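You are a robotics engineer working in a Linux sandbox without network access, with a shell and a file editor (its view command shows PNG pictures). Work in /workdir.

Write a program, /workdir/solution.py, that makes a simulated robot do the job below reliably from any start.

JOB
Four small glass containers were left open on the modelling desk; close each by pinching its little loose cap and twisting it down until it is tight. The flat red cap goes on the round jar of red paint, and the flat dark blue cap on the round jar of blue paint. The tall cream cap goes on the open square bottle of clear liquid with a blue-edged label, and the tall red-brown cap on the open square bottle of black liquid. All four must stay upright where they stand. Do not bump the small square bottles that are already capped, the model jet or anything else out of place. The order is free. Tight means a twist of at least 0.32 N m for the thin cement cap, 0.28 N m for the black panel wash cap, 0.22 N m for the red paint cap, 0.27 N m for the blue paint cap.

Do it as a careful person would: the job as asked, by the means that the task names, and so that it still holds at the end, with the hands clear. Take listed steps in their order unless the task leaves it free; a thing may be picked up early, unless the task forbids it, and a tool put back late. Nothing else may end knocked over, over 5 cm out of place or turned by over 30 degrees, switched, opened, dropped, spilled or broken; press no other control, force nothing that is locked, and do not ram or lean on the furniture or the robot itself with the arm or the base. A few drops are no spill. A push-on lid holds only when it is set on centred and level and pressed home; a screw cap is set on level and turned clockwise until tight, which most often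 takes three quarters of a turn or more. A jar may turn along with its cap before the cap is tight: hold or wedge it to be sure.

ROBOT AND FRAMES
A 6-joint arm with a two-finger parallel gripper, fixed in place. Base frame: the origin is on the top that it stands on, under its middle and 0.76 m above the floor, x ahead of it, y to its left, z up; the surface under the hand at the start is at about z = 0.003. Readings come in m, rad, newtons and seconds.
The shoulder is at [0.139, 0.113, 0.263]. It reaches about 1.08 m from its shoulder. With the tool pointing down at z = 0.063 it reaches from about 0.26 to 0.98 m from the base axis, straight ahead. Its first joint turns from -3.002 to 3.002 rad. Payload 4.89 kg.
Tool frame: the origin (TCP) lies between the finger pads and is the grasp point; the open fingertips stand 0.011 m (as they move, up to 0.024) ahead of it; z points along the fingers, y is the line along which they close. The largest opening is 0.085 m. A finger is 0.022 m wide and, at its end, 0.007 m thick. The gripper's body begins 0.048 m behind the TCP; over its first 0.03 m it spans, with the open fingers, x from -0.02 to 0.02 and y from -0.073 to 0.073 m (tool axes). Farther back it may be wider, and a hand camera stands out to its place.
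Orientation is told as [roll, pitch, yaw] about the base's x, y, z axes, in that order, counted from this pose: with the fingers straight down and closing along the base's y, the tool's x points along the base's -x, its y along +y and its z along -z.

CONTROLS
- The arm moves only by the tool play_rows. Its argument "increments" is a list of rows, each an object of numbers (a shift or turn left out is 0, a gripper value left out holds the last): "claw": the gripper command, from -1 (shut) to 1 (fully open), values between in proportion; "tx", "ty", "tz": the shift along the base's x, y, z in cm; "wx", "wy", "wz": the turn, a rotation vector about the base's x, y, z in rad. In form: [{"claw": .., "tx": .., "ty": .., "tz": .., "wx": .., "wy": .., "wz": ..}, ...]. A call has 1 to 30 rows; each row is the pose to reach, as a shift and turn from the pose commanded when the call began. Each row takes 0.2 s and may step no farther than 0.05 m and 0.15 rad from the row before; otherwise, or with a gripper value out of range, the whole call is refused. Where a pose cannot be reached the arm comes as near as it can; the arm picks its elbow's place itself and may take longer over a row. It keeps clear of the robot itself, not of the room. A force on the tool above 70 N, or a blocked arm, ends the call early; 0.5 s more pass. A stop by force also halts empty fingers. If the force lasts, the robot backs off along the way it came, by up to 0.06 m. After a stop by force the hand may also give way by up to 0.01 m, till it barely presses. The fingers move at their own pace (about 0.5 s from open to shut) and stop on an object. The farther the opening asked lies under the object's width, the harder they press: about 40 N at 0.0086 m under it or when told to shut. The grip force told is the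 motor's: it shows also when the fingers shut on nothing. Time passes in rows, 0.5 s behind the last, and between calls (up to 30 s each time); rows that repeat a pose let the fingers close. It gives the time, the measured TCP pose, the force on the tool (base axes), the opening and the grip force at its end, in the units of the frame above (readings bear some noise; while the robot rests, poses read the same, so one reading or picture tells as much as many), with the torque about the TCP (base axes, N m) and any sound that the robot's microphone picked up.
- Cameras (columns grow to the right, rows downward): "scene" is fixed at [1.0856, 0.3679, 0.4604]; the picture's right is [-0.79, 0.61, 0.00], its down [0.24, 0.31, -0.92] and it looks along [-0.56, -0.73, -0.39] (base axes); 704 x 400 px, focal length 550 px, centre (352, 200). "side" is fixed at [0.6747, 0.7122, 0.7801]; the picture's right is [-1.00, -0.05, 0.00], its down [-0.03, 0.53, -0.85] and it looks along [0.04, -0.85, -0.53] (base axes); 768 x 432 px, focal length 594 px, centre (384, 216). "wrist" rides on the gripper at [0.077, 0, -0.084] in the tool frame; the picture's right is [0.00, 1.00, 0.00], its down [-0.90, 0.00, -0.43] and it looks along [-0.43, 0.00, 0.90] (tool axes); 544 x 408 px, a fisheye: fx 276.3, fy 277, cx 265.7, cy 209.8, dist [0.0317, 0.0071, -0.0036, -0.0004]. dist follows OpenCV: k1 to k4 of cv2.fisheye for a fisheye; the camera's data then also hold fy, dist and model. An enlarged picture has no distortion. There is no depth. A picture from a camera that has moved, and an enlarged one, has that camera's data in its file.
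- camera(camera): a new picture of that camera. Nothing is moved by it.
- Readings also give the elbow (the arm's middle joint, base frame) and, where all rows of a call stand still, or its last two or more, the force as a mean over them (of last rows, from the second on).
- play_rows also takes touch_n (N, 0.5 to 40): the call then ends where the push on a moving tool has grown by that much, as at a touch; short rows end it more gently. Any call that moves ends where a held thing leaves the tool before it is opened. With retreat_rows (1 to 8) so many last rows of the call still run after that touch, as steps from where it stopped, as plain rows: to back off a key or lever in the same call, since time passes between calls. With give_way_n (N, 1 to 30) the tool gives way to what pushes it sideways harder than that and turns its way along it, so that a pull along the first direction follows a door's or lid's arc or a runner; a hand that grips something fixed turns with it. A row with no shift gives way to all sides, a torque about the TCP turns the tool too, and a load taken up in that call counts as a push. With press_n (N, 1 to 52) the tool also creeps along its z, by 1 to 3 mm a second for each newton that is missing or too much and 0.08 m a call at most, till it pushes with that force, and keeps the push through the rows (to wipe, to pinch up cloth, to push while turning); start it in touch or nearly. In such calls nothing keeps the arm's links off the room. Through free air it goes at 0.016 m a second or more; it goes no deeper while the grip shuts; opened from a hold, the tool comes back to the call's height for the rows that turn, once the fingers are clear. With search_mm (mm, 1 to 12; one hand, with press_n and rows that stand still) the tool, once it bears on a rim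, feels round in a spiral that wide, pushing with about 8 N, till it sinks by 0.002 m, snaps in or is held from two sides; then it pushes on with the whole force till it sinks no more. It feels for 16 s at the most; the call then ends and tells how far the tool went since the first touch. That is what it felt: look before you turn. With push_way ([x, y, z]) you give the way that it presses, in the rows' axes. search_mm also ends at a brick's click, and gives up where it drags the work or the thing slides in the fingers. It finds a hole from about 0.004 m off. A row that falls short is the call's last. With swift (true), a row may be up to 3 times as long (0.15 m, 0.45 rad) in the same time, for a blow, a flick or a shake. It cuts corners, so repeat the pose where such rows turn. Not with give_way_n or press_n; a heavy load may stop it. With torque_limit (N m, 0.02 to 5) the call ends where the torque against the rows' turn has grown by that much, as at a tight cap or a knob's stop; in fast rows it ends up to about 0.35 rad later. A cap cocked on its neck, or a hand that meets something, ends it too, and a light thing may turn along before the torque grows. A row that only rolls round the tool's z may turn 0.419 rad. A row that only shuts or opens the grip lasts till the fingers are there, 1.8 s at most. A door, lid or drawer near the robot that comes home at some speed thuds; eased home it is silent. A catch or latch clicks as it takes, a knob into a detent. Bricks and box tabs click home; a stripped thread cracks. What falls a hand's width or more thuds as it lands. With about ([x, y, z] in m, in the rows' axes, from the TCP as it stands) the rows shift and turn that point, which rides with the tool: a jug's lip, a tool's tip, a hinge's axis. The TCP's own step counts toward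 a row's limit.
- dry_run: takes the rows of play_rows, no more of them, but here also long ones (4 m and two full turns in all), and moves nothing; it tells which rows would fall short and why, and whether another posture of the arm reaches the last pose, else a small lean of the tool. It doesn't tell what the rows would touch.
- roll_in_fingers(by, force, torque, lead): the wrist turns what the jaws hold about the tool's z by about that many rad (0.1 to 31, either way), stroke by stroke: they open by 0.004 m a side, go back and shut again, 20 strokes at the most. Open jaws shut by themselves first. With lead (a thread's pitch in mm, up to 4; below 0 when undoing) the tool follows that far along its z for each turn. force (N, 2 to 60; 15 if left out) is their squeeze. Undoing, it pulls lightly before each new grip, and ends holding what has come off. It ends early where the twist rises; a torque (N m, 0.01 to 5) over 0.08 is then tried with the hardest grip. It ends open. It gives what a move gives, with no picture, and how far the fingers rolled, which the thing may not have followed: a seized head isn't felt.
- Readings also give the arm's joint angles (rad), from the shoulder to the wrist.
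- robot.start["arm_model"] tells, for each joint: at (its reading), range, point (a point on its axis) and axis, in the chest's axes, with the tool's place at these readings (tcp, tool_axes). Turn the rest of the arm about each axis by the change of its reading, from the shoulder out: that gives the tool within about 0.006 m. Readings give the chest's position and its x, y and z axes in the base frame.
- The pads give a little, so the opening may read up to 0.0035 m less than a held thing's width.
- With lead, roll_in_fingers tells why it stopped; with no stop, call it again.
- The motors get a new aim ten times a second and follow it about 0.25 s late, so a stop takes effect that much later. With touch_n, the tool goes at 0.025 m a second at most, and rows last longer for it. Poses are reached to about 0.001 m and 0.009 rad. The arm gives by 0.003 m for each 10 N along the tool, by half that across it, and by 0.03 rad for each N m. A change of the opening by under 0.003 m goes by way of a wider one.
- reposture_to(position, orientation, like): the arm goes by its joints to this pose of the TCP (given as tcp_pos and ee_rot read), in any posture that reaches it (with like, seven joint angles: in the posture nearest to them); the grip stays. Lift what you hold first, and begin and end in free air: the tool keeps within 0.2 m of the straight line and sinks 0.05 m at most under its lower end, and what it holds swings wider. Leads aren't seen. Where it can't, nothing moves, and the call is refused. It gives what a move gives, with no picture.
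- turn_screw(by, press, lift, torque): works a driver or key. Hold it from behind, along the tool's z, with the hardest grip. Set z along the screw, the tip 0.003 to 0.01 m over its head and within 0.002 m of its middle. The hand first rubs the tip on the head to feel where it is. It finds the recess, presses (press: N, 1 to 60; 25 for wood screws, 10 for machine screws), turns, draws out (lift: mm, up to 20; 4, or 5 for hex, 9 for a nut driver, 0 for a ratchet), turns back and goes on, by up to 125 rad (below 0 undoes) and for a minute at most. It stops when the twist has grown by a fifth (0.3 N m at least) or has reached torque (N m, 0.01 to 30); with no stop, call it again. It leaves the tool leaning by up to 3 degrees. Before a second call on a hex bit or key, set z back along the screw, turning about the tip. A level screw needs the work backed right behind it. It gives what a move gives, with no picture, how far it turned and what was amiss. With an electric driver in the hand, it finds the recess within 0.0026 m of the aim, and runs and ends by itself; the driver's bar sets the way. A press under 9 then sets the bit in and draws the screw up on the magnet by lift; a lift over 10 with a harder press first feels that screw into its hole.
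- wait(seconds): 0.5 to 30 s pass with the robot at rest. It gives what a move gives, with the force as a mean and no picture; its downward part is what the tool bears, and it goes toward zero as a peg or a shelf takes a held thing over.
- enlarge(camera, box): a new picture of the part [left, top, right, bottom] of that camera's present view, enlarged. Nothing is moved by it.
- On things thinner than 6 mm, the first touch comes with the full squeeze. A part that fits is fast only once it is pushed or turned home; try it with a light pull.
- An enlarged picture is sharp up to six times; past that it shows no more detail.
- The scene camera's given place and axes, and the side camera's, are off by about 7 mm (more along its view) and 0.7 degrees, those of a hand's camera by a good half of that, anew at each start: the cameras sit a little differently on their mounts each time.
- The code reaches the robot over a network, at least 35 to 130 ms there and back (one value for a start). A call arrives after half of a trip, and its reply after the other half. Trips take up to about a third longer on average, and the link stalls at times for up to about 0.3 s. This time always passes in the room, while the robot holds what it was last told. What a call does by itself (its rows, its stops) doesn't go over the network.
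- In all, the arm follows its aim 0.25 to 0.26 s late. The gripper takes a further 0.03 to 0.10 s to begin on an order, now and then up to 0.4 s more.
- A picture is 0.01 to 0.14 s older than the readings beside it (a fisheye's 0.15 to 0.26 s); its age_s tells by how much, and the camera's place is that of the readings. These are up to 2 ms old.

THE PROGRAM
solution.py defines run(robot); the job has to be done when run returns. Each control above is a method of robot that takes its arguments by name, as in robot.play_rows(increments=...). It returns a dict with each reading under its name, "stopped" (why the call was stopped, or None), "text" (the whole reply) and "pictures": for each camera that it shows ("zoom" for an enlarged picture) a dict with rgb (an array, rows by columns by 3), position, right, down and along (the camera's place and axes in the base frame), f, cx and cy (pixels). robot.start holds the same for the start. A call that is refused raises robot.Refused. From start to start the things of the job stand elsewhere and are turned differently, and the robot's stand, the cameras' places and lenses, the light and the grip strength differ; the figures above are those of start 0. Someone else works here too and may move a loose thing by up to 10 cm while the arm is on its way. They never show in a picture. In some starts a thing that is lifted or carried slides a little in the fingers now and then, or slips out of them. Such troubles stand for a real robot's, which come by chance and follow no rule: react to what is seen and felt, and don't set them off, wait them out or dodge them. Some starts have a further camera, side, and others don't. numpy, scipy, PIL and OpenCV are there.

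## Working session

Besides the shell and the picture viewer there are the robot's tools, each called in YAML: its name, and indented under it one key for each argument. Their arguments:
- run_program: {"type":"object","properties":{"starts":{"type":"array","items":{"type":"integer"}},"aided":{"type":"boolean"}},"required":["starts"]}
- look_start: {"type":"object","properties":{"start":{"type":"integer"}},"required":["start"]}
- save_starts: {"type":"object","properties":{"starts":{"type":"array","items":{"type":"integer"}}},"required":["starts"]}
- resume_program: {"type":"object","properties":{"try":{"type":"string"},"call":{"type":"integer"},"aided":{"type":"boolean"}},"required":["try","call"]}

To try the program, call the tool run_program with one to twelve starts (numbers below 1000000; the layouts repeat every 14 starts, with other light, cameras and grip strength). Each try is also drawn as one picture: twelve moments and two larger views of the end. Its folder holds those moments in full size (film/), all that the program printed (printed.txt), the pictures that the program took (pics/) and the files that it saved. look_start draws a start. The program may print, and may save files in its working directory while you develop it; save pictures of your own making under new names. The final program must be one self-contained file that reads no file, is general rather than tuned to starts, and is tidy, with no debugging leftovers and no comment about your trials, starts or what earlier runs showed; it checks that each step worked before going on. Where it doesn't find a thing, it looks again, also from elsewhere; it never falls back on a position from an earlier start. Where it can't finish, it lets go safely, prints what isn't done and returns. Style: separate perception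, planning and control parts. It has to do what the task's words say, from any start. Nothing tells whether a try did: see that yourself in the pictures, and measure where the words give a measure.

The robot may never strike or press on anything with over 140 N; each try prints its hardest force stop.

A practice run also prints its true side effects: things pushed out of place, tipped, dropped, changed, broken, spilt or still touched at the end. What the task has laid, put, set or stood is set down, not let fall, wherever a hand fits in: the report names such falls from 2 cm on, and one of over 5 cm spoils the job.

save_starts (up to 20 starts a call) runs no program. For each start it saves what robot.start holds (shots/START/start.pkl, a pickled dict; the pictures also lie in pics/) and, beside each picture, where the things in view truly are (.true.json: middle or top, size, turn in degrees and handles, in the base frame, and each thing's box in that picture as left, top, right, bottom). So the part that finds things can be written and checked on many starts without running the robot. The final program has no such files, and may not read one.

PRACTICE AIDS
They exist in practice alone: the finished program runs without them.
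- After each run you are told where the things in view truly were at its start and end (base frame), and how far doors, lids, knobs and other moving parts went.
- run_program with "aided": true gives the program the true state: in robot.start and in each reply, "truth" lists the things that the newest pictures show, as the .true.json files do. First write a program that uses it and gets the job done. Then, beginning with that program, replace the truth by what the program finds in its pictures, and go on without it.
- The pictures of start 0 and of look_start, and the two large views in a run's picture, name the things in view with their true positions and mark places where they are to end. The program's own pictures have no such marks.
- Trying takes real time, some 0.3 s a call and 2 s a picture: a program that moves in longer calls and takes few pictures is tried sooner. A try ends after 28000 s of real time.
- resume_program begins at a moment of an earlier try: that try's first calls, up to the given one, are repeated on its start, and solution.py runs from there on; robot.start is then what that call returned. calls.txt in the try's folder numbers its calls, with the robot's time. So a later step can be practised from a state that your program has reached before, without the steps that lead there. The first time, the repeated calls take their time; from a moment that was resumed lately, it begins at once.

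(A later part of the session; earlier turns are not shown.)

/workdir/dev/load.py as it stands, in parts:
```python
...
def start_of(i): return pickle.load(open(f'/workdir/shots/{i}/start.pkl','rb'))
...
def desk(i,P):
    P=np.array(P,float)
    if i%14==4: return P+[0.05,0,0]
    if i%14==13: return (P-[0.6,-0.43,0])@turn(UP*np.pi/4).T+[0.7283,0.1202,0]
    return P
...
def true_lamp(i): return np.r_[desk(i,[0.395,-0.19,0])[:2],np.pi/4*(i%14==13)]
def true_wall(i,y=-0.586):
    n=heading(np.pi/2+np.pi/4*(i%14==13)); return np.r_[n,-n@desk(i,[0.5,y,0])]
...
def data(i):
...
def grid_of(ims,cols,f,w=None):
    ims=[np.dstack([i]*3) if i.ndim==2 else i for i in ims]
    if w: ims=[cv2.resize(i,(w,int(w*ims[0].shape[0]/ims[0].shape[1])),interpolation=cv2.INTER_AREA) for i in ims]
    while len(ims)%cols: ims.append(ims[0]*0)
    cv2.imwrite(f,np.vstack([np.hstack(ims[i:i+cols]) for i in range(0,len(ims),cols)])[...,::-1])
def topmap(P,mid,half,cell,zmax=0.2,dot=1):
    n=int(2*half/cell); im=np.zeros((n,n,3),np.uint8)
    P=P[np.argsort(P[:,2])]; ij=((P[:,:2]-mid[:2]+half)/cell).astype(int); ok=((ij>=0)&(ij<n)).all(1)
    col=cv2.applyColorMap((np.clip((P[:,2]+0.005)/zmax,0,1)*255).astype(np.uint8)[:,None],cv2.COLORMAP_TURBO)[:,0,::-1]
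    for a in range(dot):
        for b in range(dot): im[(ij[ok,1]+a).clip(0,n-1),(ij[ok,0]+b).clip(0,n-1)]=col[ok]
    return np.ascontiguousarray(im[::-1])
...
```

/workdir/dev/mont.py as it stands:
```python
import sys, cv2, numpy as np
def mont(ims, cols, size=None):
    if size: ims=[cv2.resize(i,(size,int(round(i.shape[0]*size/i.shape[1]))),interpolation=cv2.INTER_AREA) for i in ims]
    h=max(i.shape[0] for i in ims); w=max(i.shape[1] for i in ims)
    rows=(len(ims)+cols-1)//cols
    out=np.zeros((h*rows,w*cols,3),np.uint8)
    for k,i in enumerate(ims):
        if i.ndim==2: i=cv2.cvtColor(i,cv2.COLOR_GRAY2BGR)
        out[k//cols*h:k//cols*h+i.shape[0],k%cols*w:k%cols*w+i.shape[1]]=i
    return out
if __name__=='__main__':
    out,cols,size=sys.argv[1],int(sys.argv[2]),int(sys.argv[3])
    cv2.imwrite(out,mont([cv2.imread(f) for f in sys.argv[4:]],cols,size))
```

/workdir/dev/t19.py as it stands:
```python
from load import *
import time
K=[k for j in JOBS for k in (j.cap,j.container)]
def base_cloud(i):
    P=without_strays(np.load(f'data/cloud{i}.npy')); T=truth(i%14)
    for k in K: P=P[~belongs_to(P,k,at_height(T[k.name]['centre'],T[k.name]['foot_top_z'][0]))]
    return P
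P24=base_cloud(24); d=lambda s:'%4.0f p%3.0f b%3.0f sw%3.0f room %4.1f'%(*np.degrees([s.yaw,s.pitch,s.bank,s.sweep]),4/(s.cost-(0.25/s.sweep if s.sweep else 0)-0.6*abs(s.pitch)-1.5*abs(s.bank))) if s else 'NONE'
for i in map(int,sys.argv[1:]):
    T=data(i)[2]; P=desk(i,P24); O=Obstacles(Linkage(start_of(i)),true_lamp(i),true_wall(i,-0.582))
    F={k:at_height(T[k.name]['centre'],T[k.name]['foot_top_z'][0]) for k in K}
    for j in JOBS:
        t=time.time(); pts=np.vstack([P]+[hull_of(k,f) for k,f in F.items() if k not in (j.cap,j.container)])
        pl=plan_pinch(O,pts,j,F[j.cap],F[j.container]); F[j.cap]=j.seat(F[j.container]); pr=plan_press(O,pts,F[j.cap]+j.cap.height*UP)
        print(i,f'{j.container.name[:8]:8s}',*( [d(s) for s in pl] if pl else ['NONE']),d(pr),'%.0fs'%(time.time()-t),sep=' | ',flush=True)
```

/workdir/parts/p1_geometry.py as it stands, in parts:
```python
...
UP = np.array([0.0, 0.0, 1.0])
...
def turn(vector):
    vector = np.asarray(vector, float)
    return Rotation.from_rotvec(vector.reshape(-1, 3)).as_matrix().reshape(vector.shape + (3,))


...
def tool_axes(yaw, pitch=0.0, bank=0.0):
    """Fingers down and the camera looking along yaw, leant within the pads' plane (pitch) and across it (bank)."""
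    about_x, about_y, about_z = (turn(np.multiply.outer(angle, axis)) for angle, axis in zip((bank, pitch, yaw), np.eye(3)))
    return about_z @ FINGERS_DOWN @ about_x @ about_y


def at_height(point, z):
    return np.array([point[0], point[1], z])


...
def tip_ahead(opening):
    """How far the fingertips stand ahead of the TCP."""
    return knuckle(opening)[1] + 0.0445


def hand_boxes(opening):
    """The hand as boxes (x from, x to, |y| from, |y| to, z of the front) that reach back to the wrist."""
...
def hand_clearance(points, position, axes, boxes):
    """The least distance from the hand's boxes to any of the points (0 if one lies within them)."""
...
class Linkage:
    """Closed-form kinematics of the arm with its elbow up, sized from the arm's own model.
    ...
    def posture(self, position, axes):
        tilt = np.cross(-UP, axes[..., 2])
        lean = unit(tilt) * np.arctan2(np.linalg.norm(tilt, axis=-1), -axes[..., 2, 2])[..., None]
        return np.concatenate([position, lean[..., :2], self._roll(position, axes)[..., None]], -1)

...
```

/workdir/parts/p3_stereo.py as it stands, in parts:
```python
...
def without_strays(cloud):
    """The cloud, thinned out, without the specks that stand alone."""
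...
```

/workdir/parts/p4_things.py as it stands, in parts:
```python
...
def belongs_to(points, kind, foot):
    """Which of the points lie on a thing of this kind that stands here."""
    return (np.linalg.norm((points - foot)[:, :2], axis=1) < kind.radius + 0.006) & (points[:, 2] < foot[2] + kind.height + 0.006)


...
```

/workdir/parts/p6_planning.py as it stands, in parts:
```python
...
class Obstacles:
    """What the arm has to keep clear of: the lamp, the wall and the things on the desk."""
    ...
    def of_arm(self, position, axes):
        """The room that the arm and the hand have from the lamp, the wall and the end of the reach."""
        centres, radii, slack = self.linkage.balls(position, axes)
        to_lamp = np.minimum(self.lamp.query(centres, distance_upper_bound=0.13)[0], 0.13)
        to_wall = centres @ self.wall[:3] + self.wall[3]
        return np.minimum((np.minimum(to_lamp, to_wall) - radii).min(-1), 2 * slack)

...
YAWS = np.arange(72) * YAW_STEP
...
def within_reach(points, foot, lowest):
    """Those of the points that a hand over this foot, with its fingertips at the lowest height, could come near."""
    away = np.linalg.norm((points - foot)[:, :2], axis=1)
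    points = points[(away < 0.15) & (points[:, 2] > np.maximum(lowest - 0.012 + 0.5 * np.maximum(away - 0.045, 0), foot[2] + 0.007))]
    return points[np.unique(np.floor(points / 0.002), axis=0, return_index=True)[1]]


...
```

```bash
cd /workdir; sed -i 's/T=truth(i%14)/T=data(i%14)[2]/' dev/t19.py
(OMP_NUM_THREADS=1 python dev/t19.py 0 1 2 3 4 5 6 > tmp/o1.txt 2>&1 &) ; OMP_NUM_THREADS=1 python dev/t19.py 7 8 9 10 11 12 13 > tmp/o2.txt 2>&1; sleep 8; cat tmp/o1.txt tmp/o2.txt
```

```text
0 | red pain |  125 p 12 b  0 sw  0 room 12.0 |  265 p 12 b  0 sw 40 room 12.0 |   55 p  4 b  0 sw 20 room 12.0 | 1s
0 | blue pai |  110 p -4 b  0 sw  0 room 12.0 |   10 p -4 b  0 sw 90 room 12.0 |    0 p -4 b  0 sw 20 room 12.0 | 1s
0 | black pa |  345 p -4 b  0 sw  0 room 10.8 |  325 p -4 b  0 sw 40 room  9.6 |  110 p  8 b  0 sw 20 room 12.0 | 1s
0 | thin cem | NONE |    0 p  0 b  0 sw 20 room 12.0 | 1s
1 | red pain |  120 p  8 b  0 sw  0 room 11.2 |  230 p  8 b  0 sw 40 room  9.0 |   15 p  0 b  0 sw 20 room 12.0 | 1s
1 | blue pai |  110 p -8 b  0 sw  0 room 12.0 |  325 p -8 b  0 sw 40 room  6.5 |  115 p 12 b  0 sw 20 room 11.4 | 1s
1 | black pa |  350 p  0 b  0 sw  0 room 12.0 |    0 p  0 b  0 sw130 room 12.0 |    0 p  0 b  0 sw 20 room 12.0 | 1s
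1 | thin cem | NONE |    0 p  0 b  0 sw 20 room 12.0 | 1s
2 | red pain |  115 p  0 b  0 sw  0 room  8.7 |    0 p  0 b  0 sw130 room 12.0 |    0 p  0 b  0 sw 20 room 12.0 | 1s
2 | blue pai |  110 p -4 b  0 sw  0 room 12.0 |   10 p -4 b  0 sw 90 room 12.0 |    0 p -4 b  0 sw 20 room 12.0 | 1s
2 | black pa |  350 p  0 b  0 sw  0 room 12.0 |    0 p  0 b  0 sw130 room 12.0 |    0 p  0 b  0 sw 20 room 12.0 | 1s
2 | thin cem | NONE |  110 p  8 b  0 sw 20 room 11.0 | 1s
3 | red pain |  115 p  0 b  0 sw  0 room  8.7 |    0 p  0 b  0 sw130 room 12.0 |    0 p  0 b  0 sw 20 room 12.0 | 1s
3 | blue pai |  110 p  0 b  0 sw  0 room 12.0 |    0 p  0 b  0 sw130 room 12.0 |    0 p  0 b  0 sw 20 room 12.0 | 1s
3 | black pa |  350 p  0 b  0 sw  0 room 12.0 |    0 p  0 b  0 sw130 room 12.0 |    0 p  0 b  0 sw 20 room 12.0 | 1s
3 | thin cem | NONE |    0 p  0 b  0 sw 20 room 12.0 | 1s
4 | red pain |  115 p  0 b  0 sw  0 room  8.7 |    0 p  0 b  0 sw130 room 12.0 |    0 p  0 b  0 sw 20 room 12.0 | 1s
4 | blue pai |  350 p-12 b  0 sw  0 room 10.0 |  350 p-12 b  0 sw 60 room  9.6 |  315 p-12 b  0 sw 20 room 12.0 | 0s
4 | black pa |  350 p  0 b  0 sw  0 room 12.0 |    0 p  0 b  0 sw 60 room 12.0 |    0 p  0 b  0 sw 20 room 12.0 | 1s
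4 | thin cem | NONE |    0 p  0 b  0 sw 20 room 12.0 | 1s
5 | red pain |  125 p 12 b  0 sw  0 room 12.0 |  355 p 12 b  0 sw 25 room  5.6 |    0 p -4 b  0 sw 20 room  8.5 | 1s
5 | blue pai |  110 p -4 b  0 sw  0 room 12.0 |   10 p -4 b  0 sw 90 room 12.0 |    0 p -4 b  0 sw 20 room 12.0 | 1s
5 | black pa |  350 p  4 b  0 sw  0 room 12.0 |  310 p  4 b  0 sw 40 room  8.5 |  285 p  8 b  0 sw 20 room 12.0 | 1s
5 | thin cem | NONE |    0 p  0 b  0 sw 20 room 12.0 | 1s
6 | red pain |  125 p 12 b  0 sw  0 room 12.0 |  225 p 12 b  0 sw 25 room  9.1 |   35 p  0 b  0 sw 20 room 11.0 | 1s
6 | blue pai |  110 p -8 b  0 sw  0 room 12.0 |  315 p -8 b  0 sw 40 room 12.0 |  190 p  8 b  0 sw 20 room 12.0 | 1s
6 | black pa |  350 p  0 b  0 sw  0 room 12.0 |    0 p  0 b  0 sw130 room 12.0 |    0 p  0 b  0 sw 20 room 12.0 | 1s
6 | thin cem | NONE |    0 p  0 b  0 sw 20 room 12.0 | 1s
7 | red pain |  120 p  8 b  0 sw  0 room 11.2 |  335 p  8 b  0 sw 60 room 10.7 |  305 p  8 b  0 sw 20 room 10.9 | 1s
7 | blue pai |  110 p -4 b  0 sw  0 room 12.0 |   10 p -4 b  0 sw 90 room 12.0 |    0 p -4 b  0 sw 20 room 12.0 | 1s
7 | black pa |  350 p  0 b  0 sw  0 room 12.0 |  345 p  0 b  0 sw 60 room 10.8 |  300 p  0 b  0 sw 20 room 12.0 | 1s
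7 | thin cem | NONE |    0 p  0 b  0 sw 20 room 12.0 | 1s
8 | red pain |  120 p  4 b  0 sw  0 room 10.2 |  325 p  4 b  0 sw130 room 10.9 |    0 p  0 b  0 sw 20 room 12.0 | 1s
8 | blue pai |  110 p -4 b  0 sw  0 room 12.0 |   10 p -4 b  0 sw 90 room 12.0 |    0 p -4 b  0 sw 20 room 12.0 | 1s
8 | black pa |  350 p  0 b  0 sw  0 room 12.0 |    0 p  0 b  0 sw130 room 10.5 |  230 p -4 b  0 sw 20 room 12.0 | 1s
8 | thin cem | NONE |    0 p  0 b  0 sw 20 room 12.0 | 1s
9 | red pain |  115 p  0 b  0 sw  0 room  8.7 |  330 p  0 b  0 sw130 room  7.1 |    0 p  0 b  0 sw 20 room 12.0 | 1s
9 | blue pai |  110 p  0 b  0 sw  0 room 12.0 |   30 p  0 b  0 sw 60 room 12.0 |    0 p  0 b  0 sw 20 room 12.0 | 1s
9 | black pa |  350 p  0 b  0 sw  0 room 12.0 |  350 p  0 b  0 sw 60 room 12.0 |    0 p  0 b  0 sw 20 room 12.0 | 1s
9 | thin cem | NONE |    0 p  0 b  0 sw 20 room 12.0 | 1s
10 | red pain |  120 p  4 b  0 sw  0 room 10.2 |  320 p  4 b  0 sw130 room 12.0 |    0 p  0 b  0 sw 20 room 12.0 | 1s
10 | blue pai |  110 p -8 b  0 sw  0 room 12.0 |  325 p -8 b  0 sw 60 room  9.3 |  210 p  8 b  0 sw 20 room 12.0 | 1s
10 | black pa |  350 p  0 b  0 sw  0 room 12.0 |    0 p  0 b  0 sw130 room 12.0 |    0 p  0 b  0 sw 20 room 12.0 | 1s
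10 | thin cem | NONE |  260 p -4 b  0 sw 20 room 12.0 | 1s
11 | red pain |  115 p  0 b  0 sw  0 room  8.7 |  330 p  0 b  0 sw 60 room  7.9 |    0 p  0 b  0 sw 20 room 12.0 | 1s
11 | blue pai |  110 p -4 b  0 sw  0 room 12.0 |   10 p -4 b  0 sw 90 room 12.0 |    0 p -4 b  0 sw 20 room 12.0 | 1s
11 | black pa |  350 p  0 b  0 sw  0 room 12.0 |    0 p  0 b  0 sw130 room 12.0 |    0 p  0 b  0 sw 20 room 12.0 | 1s
11 | thin cem | NONE |    0 p  0 b  0 sw 20 room 12.0 | 1s
12 | red pain |  115 p  0 b  0 sw  0 room  8.7 |    0 p  0 b  0 sw130 room 12.0 |    0 p  0 b  0 sw 20 room 12.0 | 1s
12 | blue pai |  110 p -4 b  0 sw  0 room 12.0 |   10 p -4 b  0 sw 90 room 12.0 |    0 p -4 b  0 sw 20 room 12.0 | 1s
12 | black pa |  350 p  0 b  0 sw  0 room 12.0 |    0 p  0 b  0 sw130 room 12.0 |    0 p  0 b  0 sw 20 room 12.0 | 1s
12 | thin cem | NONE |    0 p  0 b  0 sw 20 room 12.0 | 1s
13 | red pain |  165 p  4 b  0 sw  0 room  9.8 |  340 p  4 b  0 sw 40 room  6.8 |    0 p  8 b  0 sw 20 room 12.0 | 1s
13 | blue pai |    0 p -8 b  0 sw  0 room 12.0 |   60 p -8 b  0 sw 90 room 12.0 |  175 p  8 b  0 sw 20 room 12.0 | 1s
13 | black pa |   35 p  0 b  0 sw  0 room 12.0 |   45 p  0 b  0 sw130 room 11.7 |    0 p  0 b  0 sw 20 room 12.0 | 1s
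13 | thin cem |  325 p-12 b 12 sw  0 room  2.4 |    0 p-12 b  0 sw130 room 12.0 |    0 p  0 b  0 sw 20 room 12.0 | 1s
```

```bash
cd /workdir; cat > dev/t20.py <<'E'
from load import *
K=[k for j in JOBS for k in (j.cap,j.container)]
def base_cloud(i):
    P=without_strays(np.load(f'data/cloud{i}.npy')); T=data(i%14)[2]
    for k in K: P=P[~belongs_to(P,k,at_height(T[k.name]['centre'],T[k.name]['foot_top_z'][0]))]
    return P
i=24; P=base_cloud(i); O=Obstacles(Linkage(start_of(i)),true_lamp(i),true_wall(i,-0.582)); cap=JOBS[3].cap
foot=np.array([0.711,-0.52,0.0]); near=within_reach(P,foot,0.0)
for tips,gap in ((0.0095,0.012),(0.014,0.008),(0.017,0.008)):
  print(tips,gap)
  for p in (-24,-20,-16,-12,-8,-4,0,4,8,12,16,20,24):
    line=''
    for b in (-16,-12,-8,-4,0,4,8,12,16):
        ax=tool_axes(YAWS,np.radians(p),np.radians(b)); hold=tip_ahead(0.027)*UP-tips*ax[0][2]; pos=foot-ax@hold
        arm=O.of_arm(pos,ax)-0.006; arm[abs(O.linkage.posture(pos,ax)[:,5])>O.linkage.roll_limit]=-1
        h=np.array([hand_clearance(near,a,c,hand_boxes(0.027+gap)) if r>0 else 0 for a,c,r in zip(pos,ax,arm)])
        k=np.argmax(np.minimum(arm,h)); line+='%4d %4.1f %3.0f|'%(k*5,h[k]*1000,arm[k]*1000) if min(arm[k],h[k])>0 else ' '*13+'|'
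    print('%3d'%p,line)
m=(abs(P[:,:2]-foot[:2])<0.1).all(1)&(P[:,2]>0.007)
cv2.imwrite('tmp/a.png',topmap(P[m],foot,0.1,0.00025,zmax=0.12,dot=4)[...,::-1])
E
python dev/t20.py
```

```text
0.0095 0.012
-24  265  2.1  16| 265  4.0  16| 265  4.6  16| 265  5.2  17| 270  5.0  17| 270  4.5  17| 270  3.3  16| 275  3.4  14| 285  5.6  10|
-20  265  2.1  25| 260  2.2  23| 265  2.8  25| 265  3.7  25| 270  2.2  25| 270  1.4  25| 270  1.4  23| 275  2.8  20| 285  5.4  16|
-16  260  1.6  26| 260  2.0  24| 260  2.4  22| 265  2.5  20|             |             |             | 275  2.3  22| 285  5.3  21|
-12  260  0.4  17| 260  0.6  15| 260  1.4  14| 260  2.2  12|             |             |             | 280  2.1  15| 285  5.1  20|
 -8              |             | 260  0.1   5| 255  0.3   5|             |             |             | 280  1.5   6| 285  4.2  11|
 -4              |             |             |             |             |             |             | 305  0.8  14| 290  4.6   6|
  0              |             |             |             |             |             |             |             | 305  1.8   6|
  4              |             |             |             |             |             |             |             |             |
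  8              |             |             |             |             |             |             |             |             |
 12              |             |             |             |             |             |             |             |             |
 16  110  3.6   2|             |             |             |             |             |  10  0.0   5|             |             |
 20  105  5.4   8| 100  2.5   2|             |             |             |  75  1.6   0|  75  1.2   3|  80  2.2   2|  80  1.8   4|
 24  105  5.6  10|  95  3.4   9|  90  3.3   6|  90  4.5   6|  90  5.0   6|  85  5.2   7|  85  4.6   8|  85  4.0   9|  85  2.1  10|
0.014 0.008
-24  265  4.5  16| 265  3.7  17| 265  3.2  18| 270  4.9  20| 270  4.6  19| 270  3.9  19| 270  5.4  18| 275  6.4  16| 285  7.1  12|
-20  260  3.1  23| 265  2.6  27| 265  2.8  27| 265  3.1  27| 265  2.5  27| 345  2.7   3| 270  3.2  25| 275  5.8  22| 285  6.3  18|
-16  260  2.4  26| 260  1.3  24| 265  2.2  21| 265  2.7  20| 335  1.9   3| 340  3.1   5| 345  2.1   8| 275  5.1  22| 290  6.2  23|
-12  255  1.4  20| 260  0.8  15| 260  1.0  14| 260  1.3  12| 330  3.5   4| 340  3.2   3| 345  2.0   7| 280  4.7  15| 290  6.3  23|
 -8  170  0.8  11| 170  1.0   6|             |             | 320  2.4   4| 335  2.9   3| 350  2.0   4| 285  3.6   9| 290  5.7  15|
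 -4  160  1.2  12| 160  1.4   7|             |             |             | 325  2.5   2| 345  1.8   4| 300  3.0  10| 295  5.8  10|
  0  160  1.2  14| 160  1.4   9| 160  1.8   3|             |             |             | 340  1.8   3| 310  2.1   3| 305  1.9   6|
  4  160  1.2  15| 160  1.4  10| 165  1.8   4| 150  2.8   2|             |             |             | 340  1.4   7| 340  1.2  12|
  8  160  1.2  17| 160  1.4  12| 170  2.0   4| 155  2.9   3|             |             |             | 350  1.0   6| 340  1.2  10|
 12  160  1.2  18| 160  1.4  13| 165  2.0   7| 160  3.2   3| 150  3.5   4|             |             | 350  0.7   5| 340  1.2   8|
 16  115  4.1   7| 160  1.4  15| 165  2.1   8| 160  3.1   5| 155  1.9   3|             |             | 355  0.5   5|  70  1.1   2|
 20  105  6.3   8| 105  3.4   5| 165  2.3   9| 165  2.7   3|             |  75  0.1   0|  80  1.3   0|  80  2.0   2|  80  3.1   4|
 24  105  7.1  12|  95  6.4   9|  90  5.4   6|  90  3.9   6|  90  4.6   6|  90  4.9   6|  85  3.2   8|  85  3.7   9|  85  4.5  10|
0.017 0.008
-24  265  4.2  17| 265  4.2  18| 270  5.0  20| 270  4.6  21| 270  4.1  20| 270  4.4  20| 270  5.4  19| 280  7.6  16| 285  9.3  13|
-20  260  2.8  24| 260  2.7  26| 265  4.2  29| 265  3.5  29| 265  3.1  28| 345  3.7   3| 275  4.3  26| 275  7.4  23| 285  8.8  20|
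-16  260  3.1  26| 260  3.0  24| 265  2.7  21| 265  2.2  20| 335  2.7   3| 340  5.9   5| 345  4.8   8| 280  7.0  24| 285  8.1  24|
-12  255  1.6  20| 255  1.5  18| 260  1.9  14| 325  1.1   2| 330  4.7   4| 335  5.5   6| 345  4.8   7| 280  6.2  15| 290  8.1  23|
 -8  170  1.7  11| 170  2.3   6| 255  1.0   7|             | 320  2.8   4| 330  5.4   6| 345  4.7   5| 285  5.9   9| 290  7.6  15|
 -4  160  2.1  12| 155  3.0   7| 180  1.8   1|             |             | 325  5.5   2| 340  4.4   5| 300  5.9  10| 295  6.8  10|
  0  160  2.1  14| 160  2.9   9| 155  4.4   4|             |             |             | 335  4.4   4| 310  3.6   3| 305  4.1   6|
  4  160  2.1  15| 175  3.0   8| 160  4.4   5| 150  5.7   2|             |             |   0  1.8   1| 330  3.0   5| 340  2.1  12|
  8  160  2.1  17| 170  3.3   9| 165  4.7   5| 150  5.4   6|             |             |   5  0.7   2| 345  2.7   5| 340  2.1  10|
 12  165  2.1  17| 165  3.2  11| 165  4.8   7| 155  5.5   6| 150  4.7   4|             |   5  0.8   2| 350  2.1   5| 340  2.1   8|
 16  115  6.0   7| 165  3.3  12| 165  4.8   8| 160  5.9   5| 155  2.7   3|             |   5  1.2   3| 355  1.2   5| 350  1.7   6|
 20  110  7.7  12| 105  5.3   5| 165  4.3   9| 165  3.7   3| 160  0.5   1|  75  1.1   0|  75  0.9   3|  80  2.7   2|  80  2.8   4|
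 24  105  9.3  13| 100  7.6  12|  90  5.4   6|  90  4.4   6|  90  4.1   6|  90  4.6   6|  90  5.0   6|  85  4.2   9|  85  4.2  10|
```

View /workdir/tmp/a.png

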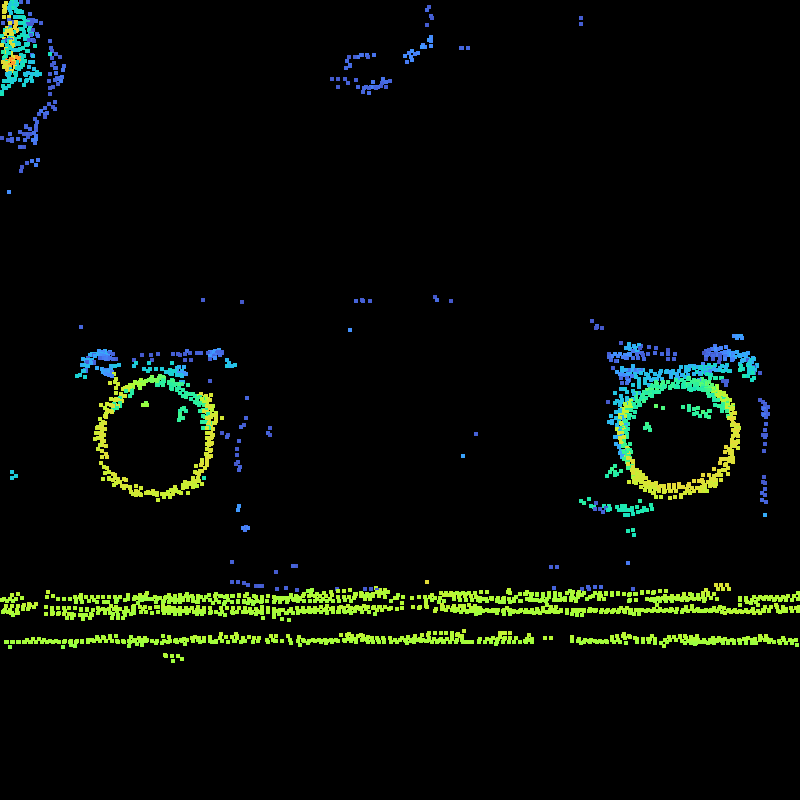

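```bash
cd /workdir; cat > dev/t20.py <<'E'
from load import *
K=[k for j in JOBS for k in (j.cap,j.container)]
def base_cloud(i):
    P=without_strays(np.load(f'data/cloud{i}.npy')); T=data(i%14)[2]
    for k in K: P=P[~belongs_to(P,k,at_height(T[k.name]['centre'],T[k.name]['foot_top_z'][0]))]
    return P
for i in (18,24,27):
 P=base_cloud(i); O=Obstacles(Linkage(start_of(i)),true_lamp(i),true_wall(i,-0.582)); cap=JOBS[3].cap
 foot=desk(i,[0.711,-0.52,0.0]); near=within_reach(P,foot,0.0)
 for tips,gap,off in ((0.0095,0.008,0),(0.012,0.008,0),(0.014,0.008,0),(0.012,0.008,0.003)):
  line=''
  for p in (-36,-32,-28,-24,-20,-16,-12,20,24,28,32):
        ax=tool_axes(YAWS,np.radians(p)); hold=tip_ahead(0.027)*UP-tips*ax[0][2]+[off*np.sign(p),0,0]; pos=foot-ax@hold
        arm=O.of_arm(pos,ax)-0.006; arm[abs(O.linkage.posture(pos,ax)[:,5])>O.linkage.roll_limit]=-1
        h=np.array([hand_clearance(near,a,c,hand_boxes(0.027+gap)) if r>0 else 0 for a,c,r in zip(pos,ax,arm)])
        k=np.argmax(np.minimum(arm,h)); line+='%4d %4.1f %3.0f|'%(k*5,h[k]*1000,arm[k]*1000) if min(arm[k],h[k])>0 else ' '*13+'|'
  print(i,'%.4f'%tips,line)
E
python dev/t20.py
```

```text
18 0.0095              |             |             |             |             |             |             |             |             |             |             |
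18 0.0120              |             |             |             |             |             |             |             |             |             |             |
18 0.0140              |             |             |             |             |             |             |             |             |             |             |
18 0.0120              |             |             |             |             |             |             |             |             |             |             |
24 0.0095              | 260  1.8   1| 270  4.6   8| 270  4.7  17| 270  1.9  25| 265  0.9  19| 330  0.7   4|             |  90  4.7   6|  90  4.6   8|  80  1.8   1|
24 0.0120              | 260  1.8   2| 270  4.8   9| 270  4.8  18| 270  1.6  26| 335  1.3   3| 330  1.7   4|             |  90  4.8   6|  90  4.8   9|  80  1.8   2|
24 0.0140              | 280  2.9   2| 270  5.2  10| 270  4.6  19| 265  2.5  27| 335  1.9   3| 330  3.5   4|             |  90  4.6   6|  90  5.2  10| 100  2.9   2|
24 0.0120              | 285  1.2   2| 275  6.1   9| 270  4.6  17| 270  4.6  25| 265  1.4  22| 335  1.0   1|             |  90  4.6   9|  95  6.1   9| 105  1.2   2|
27 0.0095  315  2.2   5| 315  2.3  14| 315  2.3  24| 315  2.3  33| 315  1.7  28| 310  0.5  19|             |             | 135  2.3   6| 135  2.3  16| 135  2.3  14|
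27 0.0120  315  2.3   6| 315  2.3  15| 315  2.3  25| 315  2.3  34| 310  1.1  28| 310  1.0  19|             |             | 135  2.3   6| 135  2.3  16| 135  2.3  15|
27 0.0140  315  2.3   6| 315  2.1  16| 315  1.8  25| 315  1.5  34| 310  1.1  28| 310  0.7  19|             |             | 135  1.5   6| 135  1.8  16| 135  2.1  16|
27 0.0120  315  1.7   4| 315  1.8  14| 315  1.9  23| 315  2.2  33| 315  2.3  31| 310  1.0  22| 310  0.9  13|             | 135  2.2   9| 135  1.9  19| 135  1.8  14|
```

```bash
cd /workdir; cat > dev/t21.py <<'E'
from load import *
ims=[]
for i in (18,24,27):
    P=without_strays(np.load(f'data/cloud{i}.npy')); l=true_lamp(i); P=(P-np.r_[l[:2],0])@turn(UP*l[2])+[0.395,-0.19,0]
    foot=np.array([0.711,-0.52,0.0]); m=(abs(P[:,:2]-foot[:2])<0.1).all(1)&(P[:,2]>0.007)
    a=topmap(P[m],foot,0.1,0.00033,zmax=0.12,dot=3)[150:500]
    m&=(P[:,1]>-0.56)&(P[:,1]<-0.47); S=P[m][:,[0,2,1]]*[1,1,0]+np.c_[0*P[m][:,:2],P[m][:,2]]
    b=topmap(S,np.array([0.711,0.05,0]),0.1,0.00033,zmax=0.12,dot=3)[150:480]
    ims.append(np.vstack([a,b]))
grid_of(ims,3,'tmp/a.png')
E
python dev/t21.py
```

```text
(no output)
```

View /workdir/tmp/a.png

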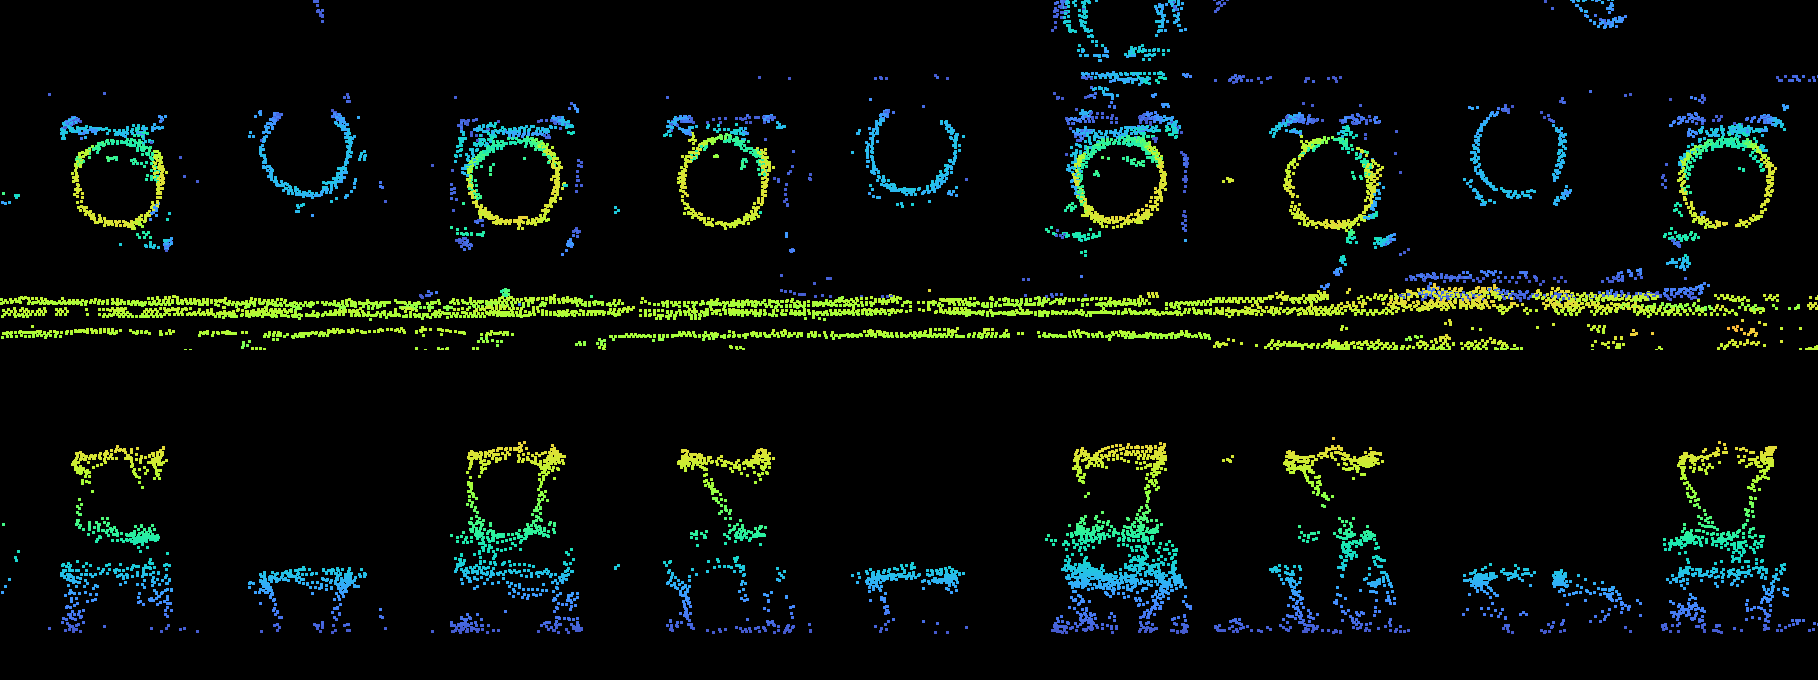

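```bash
cd /workdir; cat > dev/t21.py <<'E'
from load import *
ims=[]
for N in (10,20):
  for i in (18,24,27):
    P=np.load(f'data/cloud{i}.npy'); l=true_lamp(i); P=(P-np.r_[l[:2],0])@turn(UP*l[2])+[0.395,-0.19,0]; P=P[P[:,2]>0.004]
    d=cKDTree(P*[1,1,0.6]).query(P*[1,1,0.6],k=[N])[0][:,0]; ok=d<0.003; hi=P[:,2]>0.01
    mid=np.array([0.76,-0.3,0]); a=topmap(P[ok&hi],mid,0.29,0.0009,zmax=0.15,dot=1); m=topmap(P[~ok&hi],mid,0.29,0.0009,dot=1).any(-1)&~a.any(-1); a[m]=(255,255,255)
    ims.append(a)
grid_of(ims,3,'tmp/a.png')
E
python dev/t21.py
```

```text
(no output)
```

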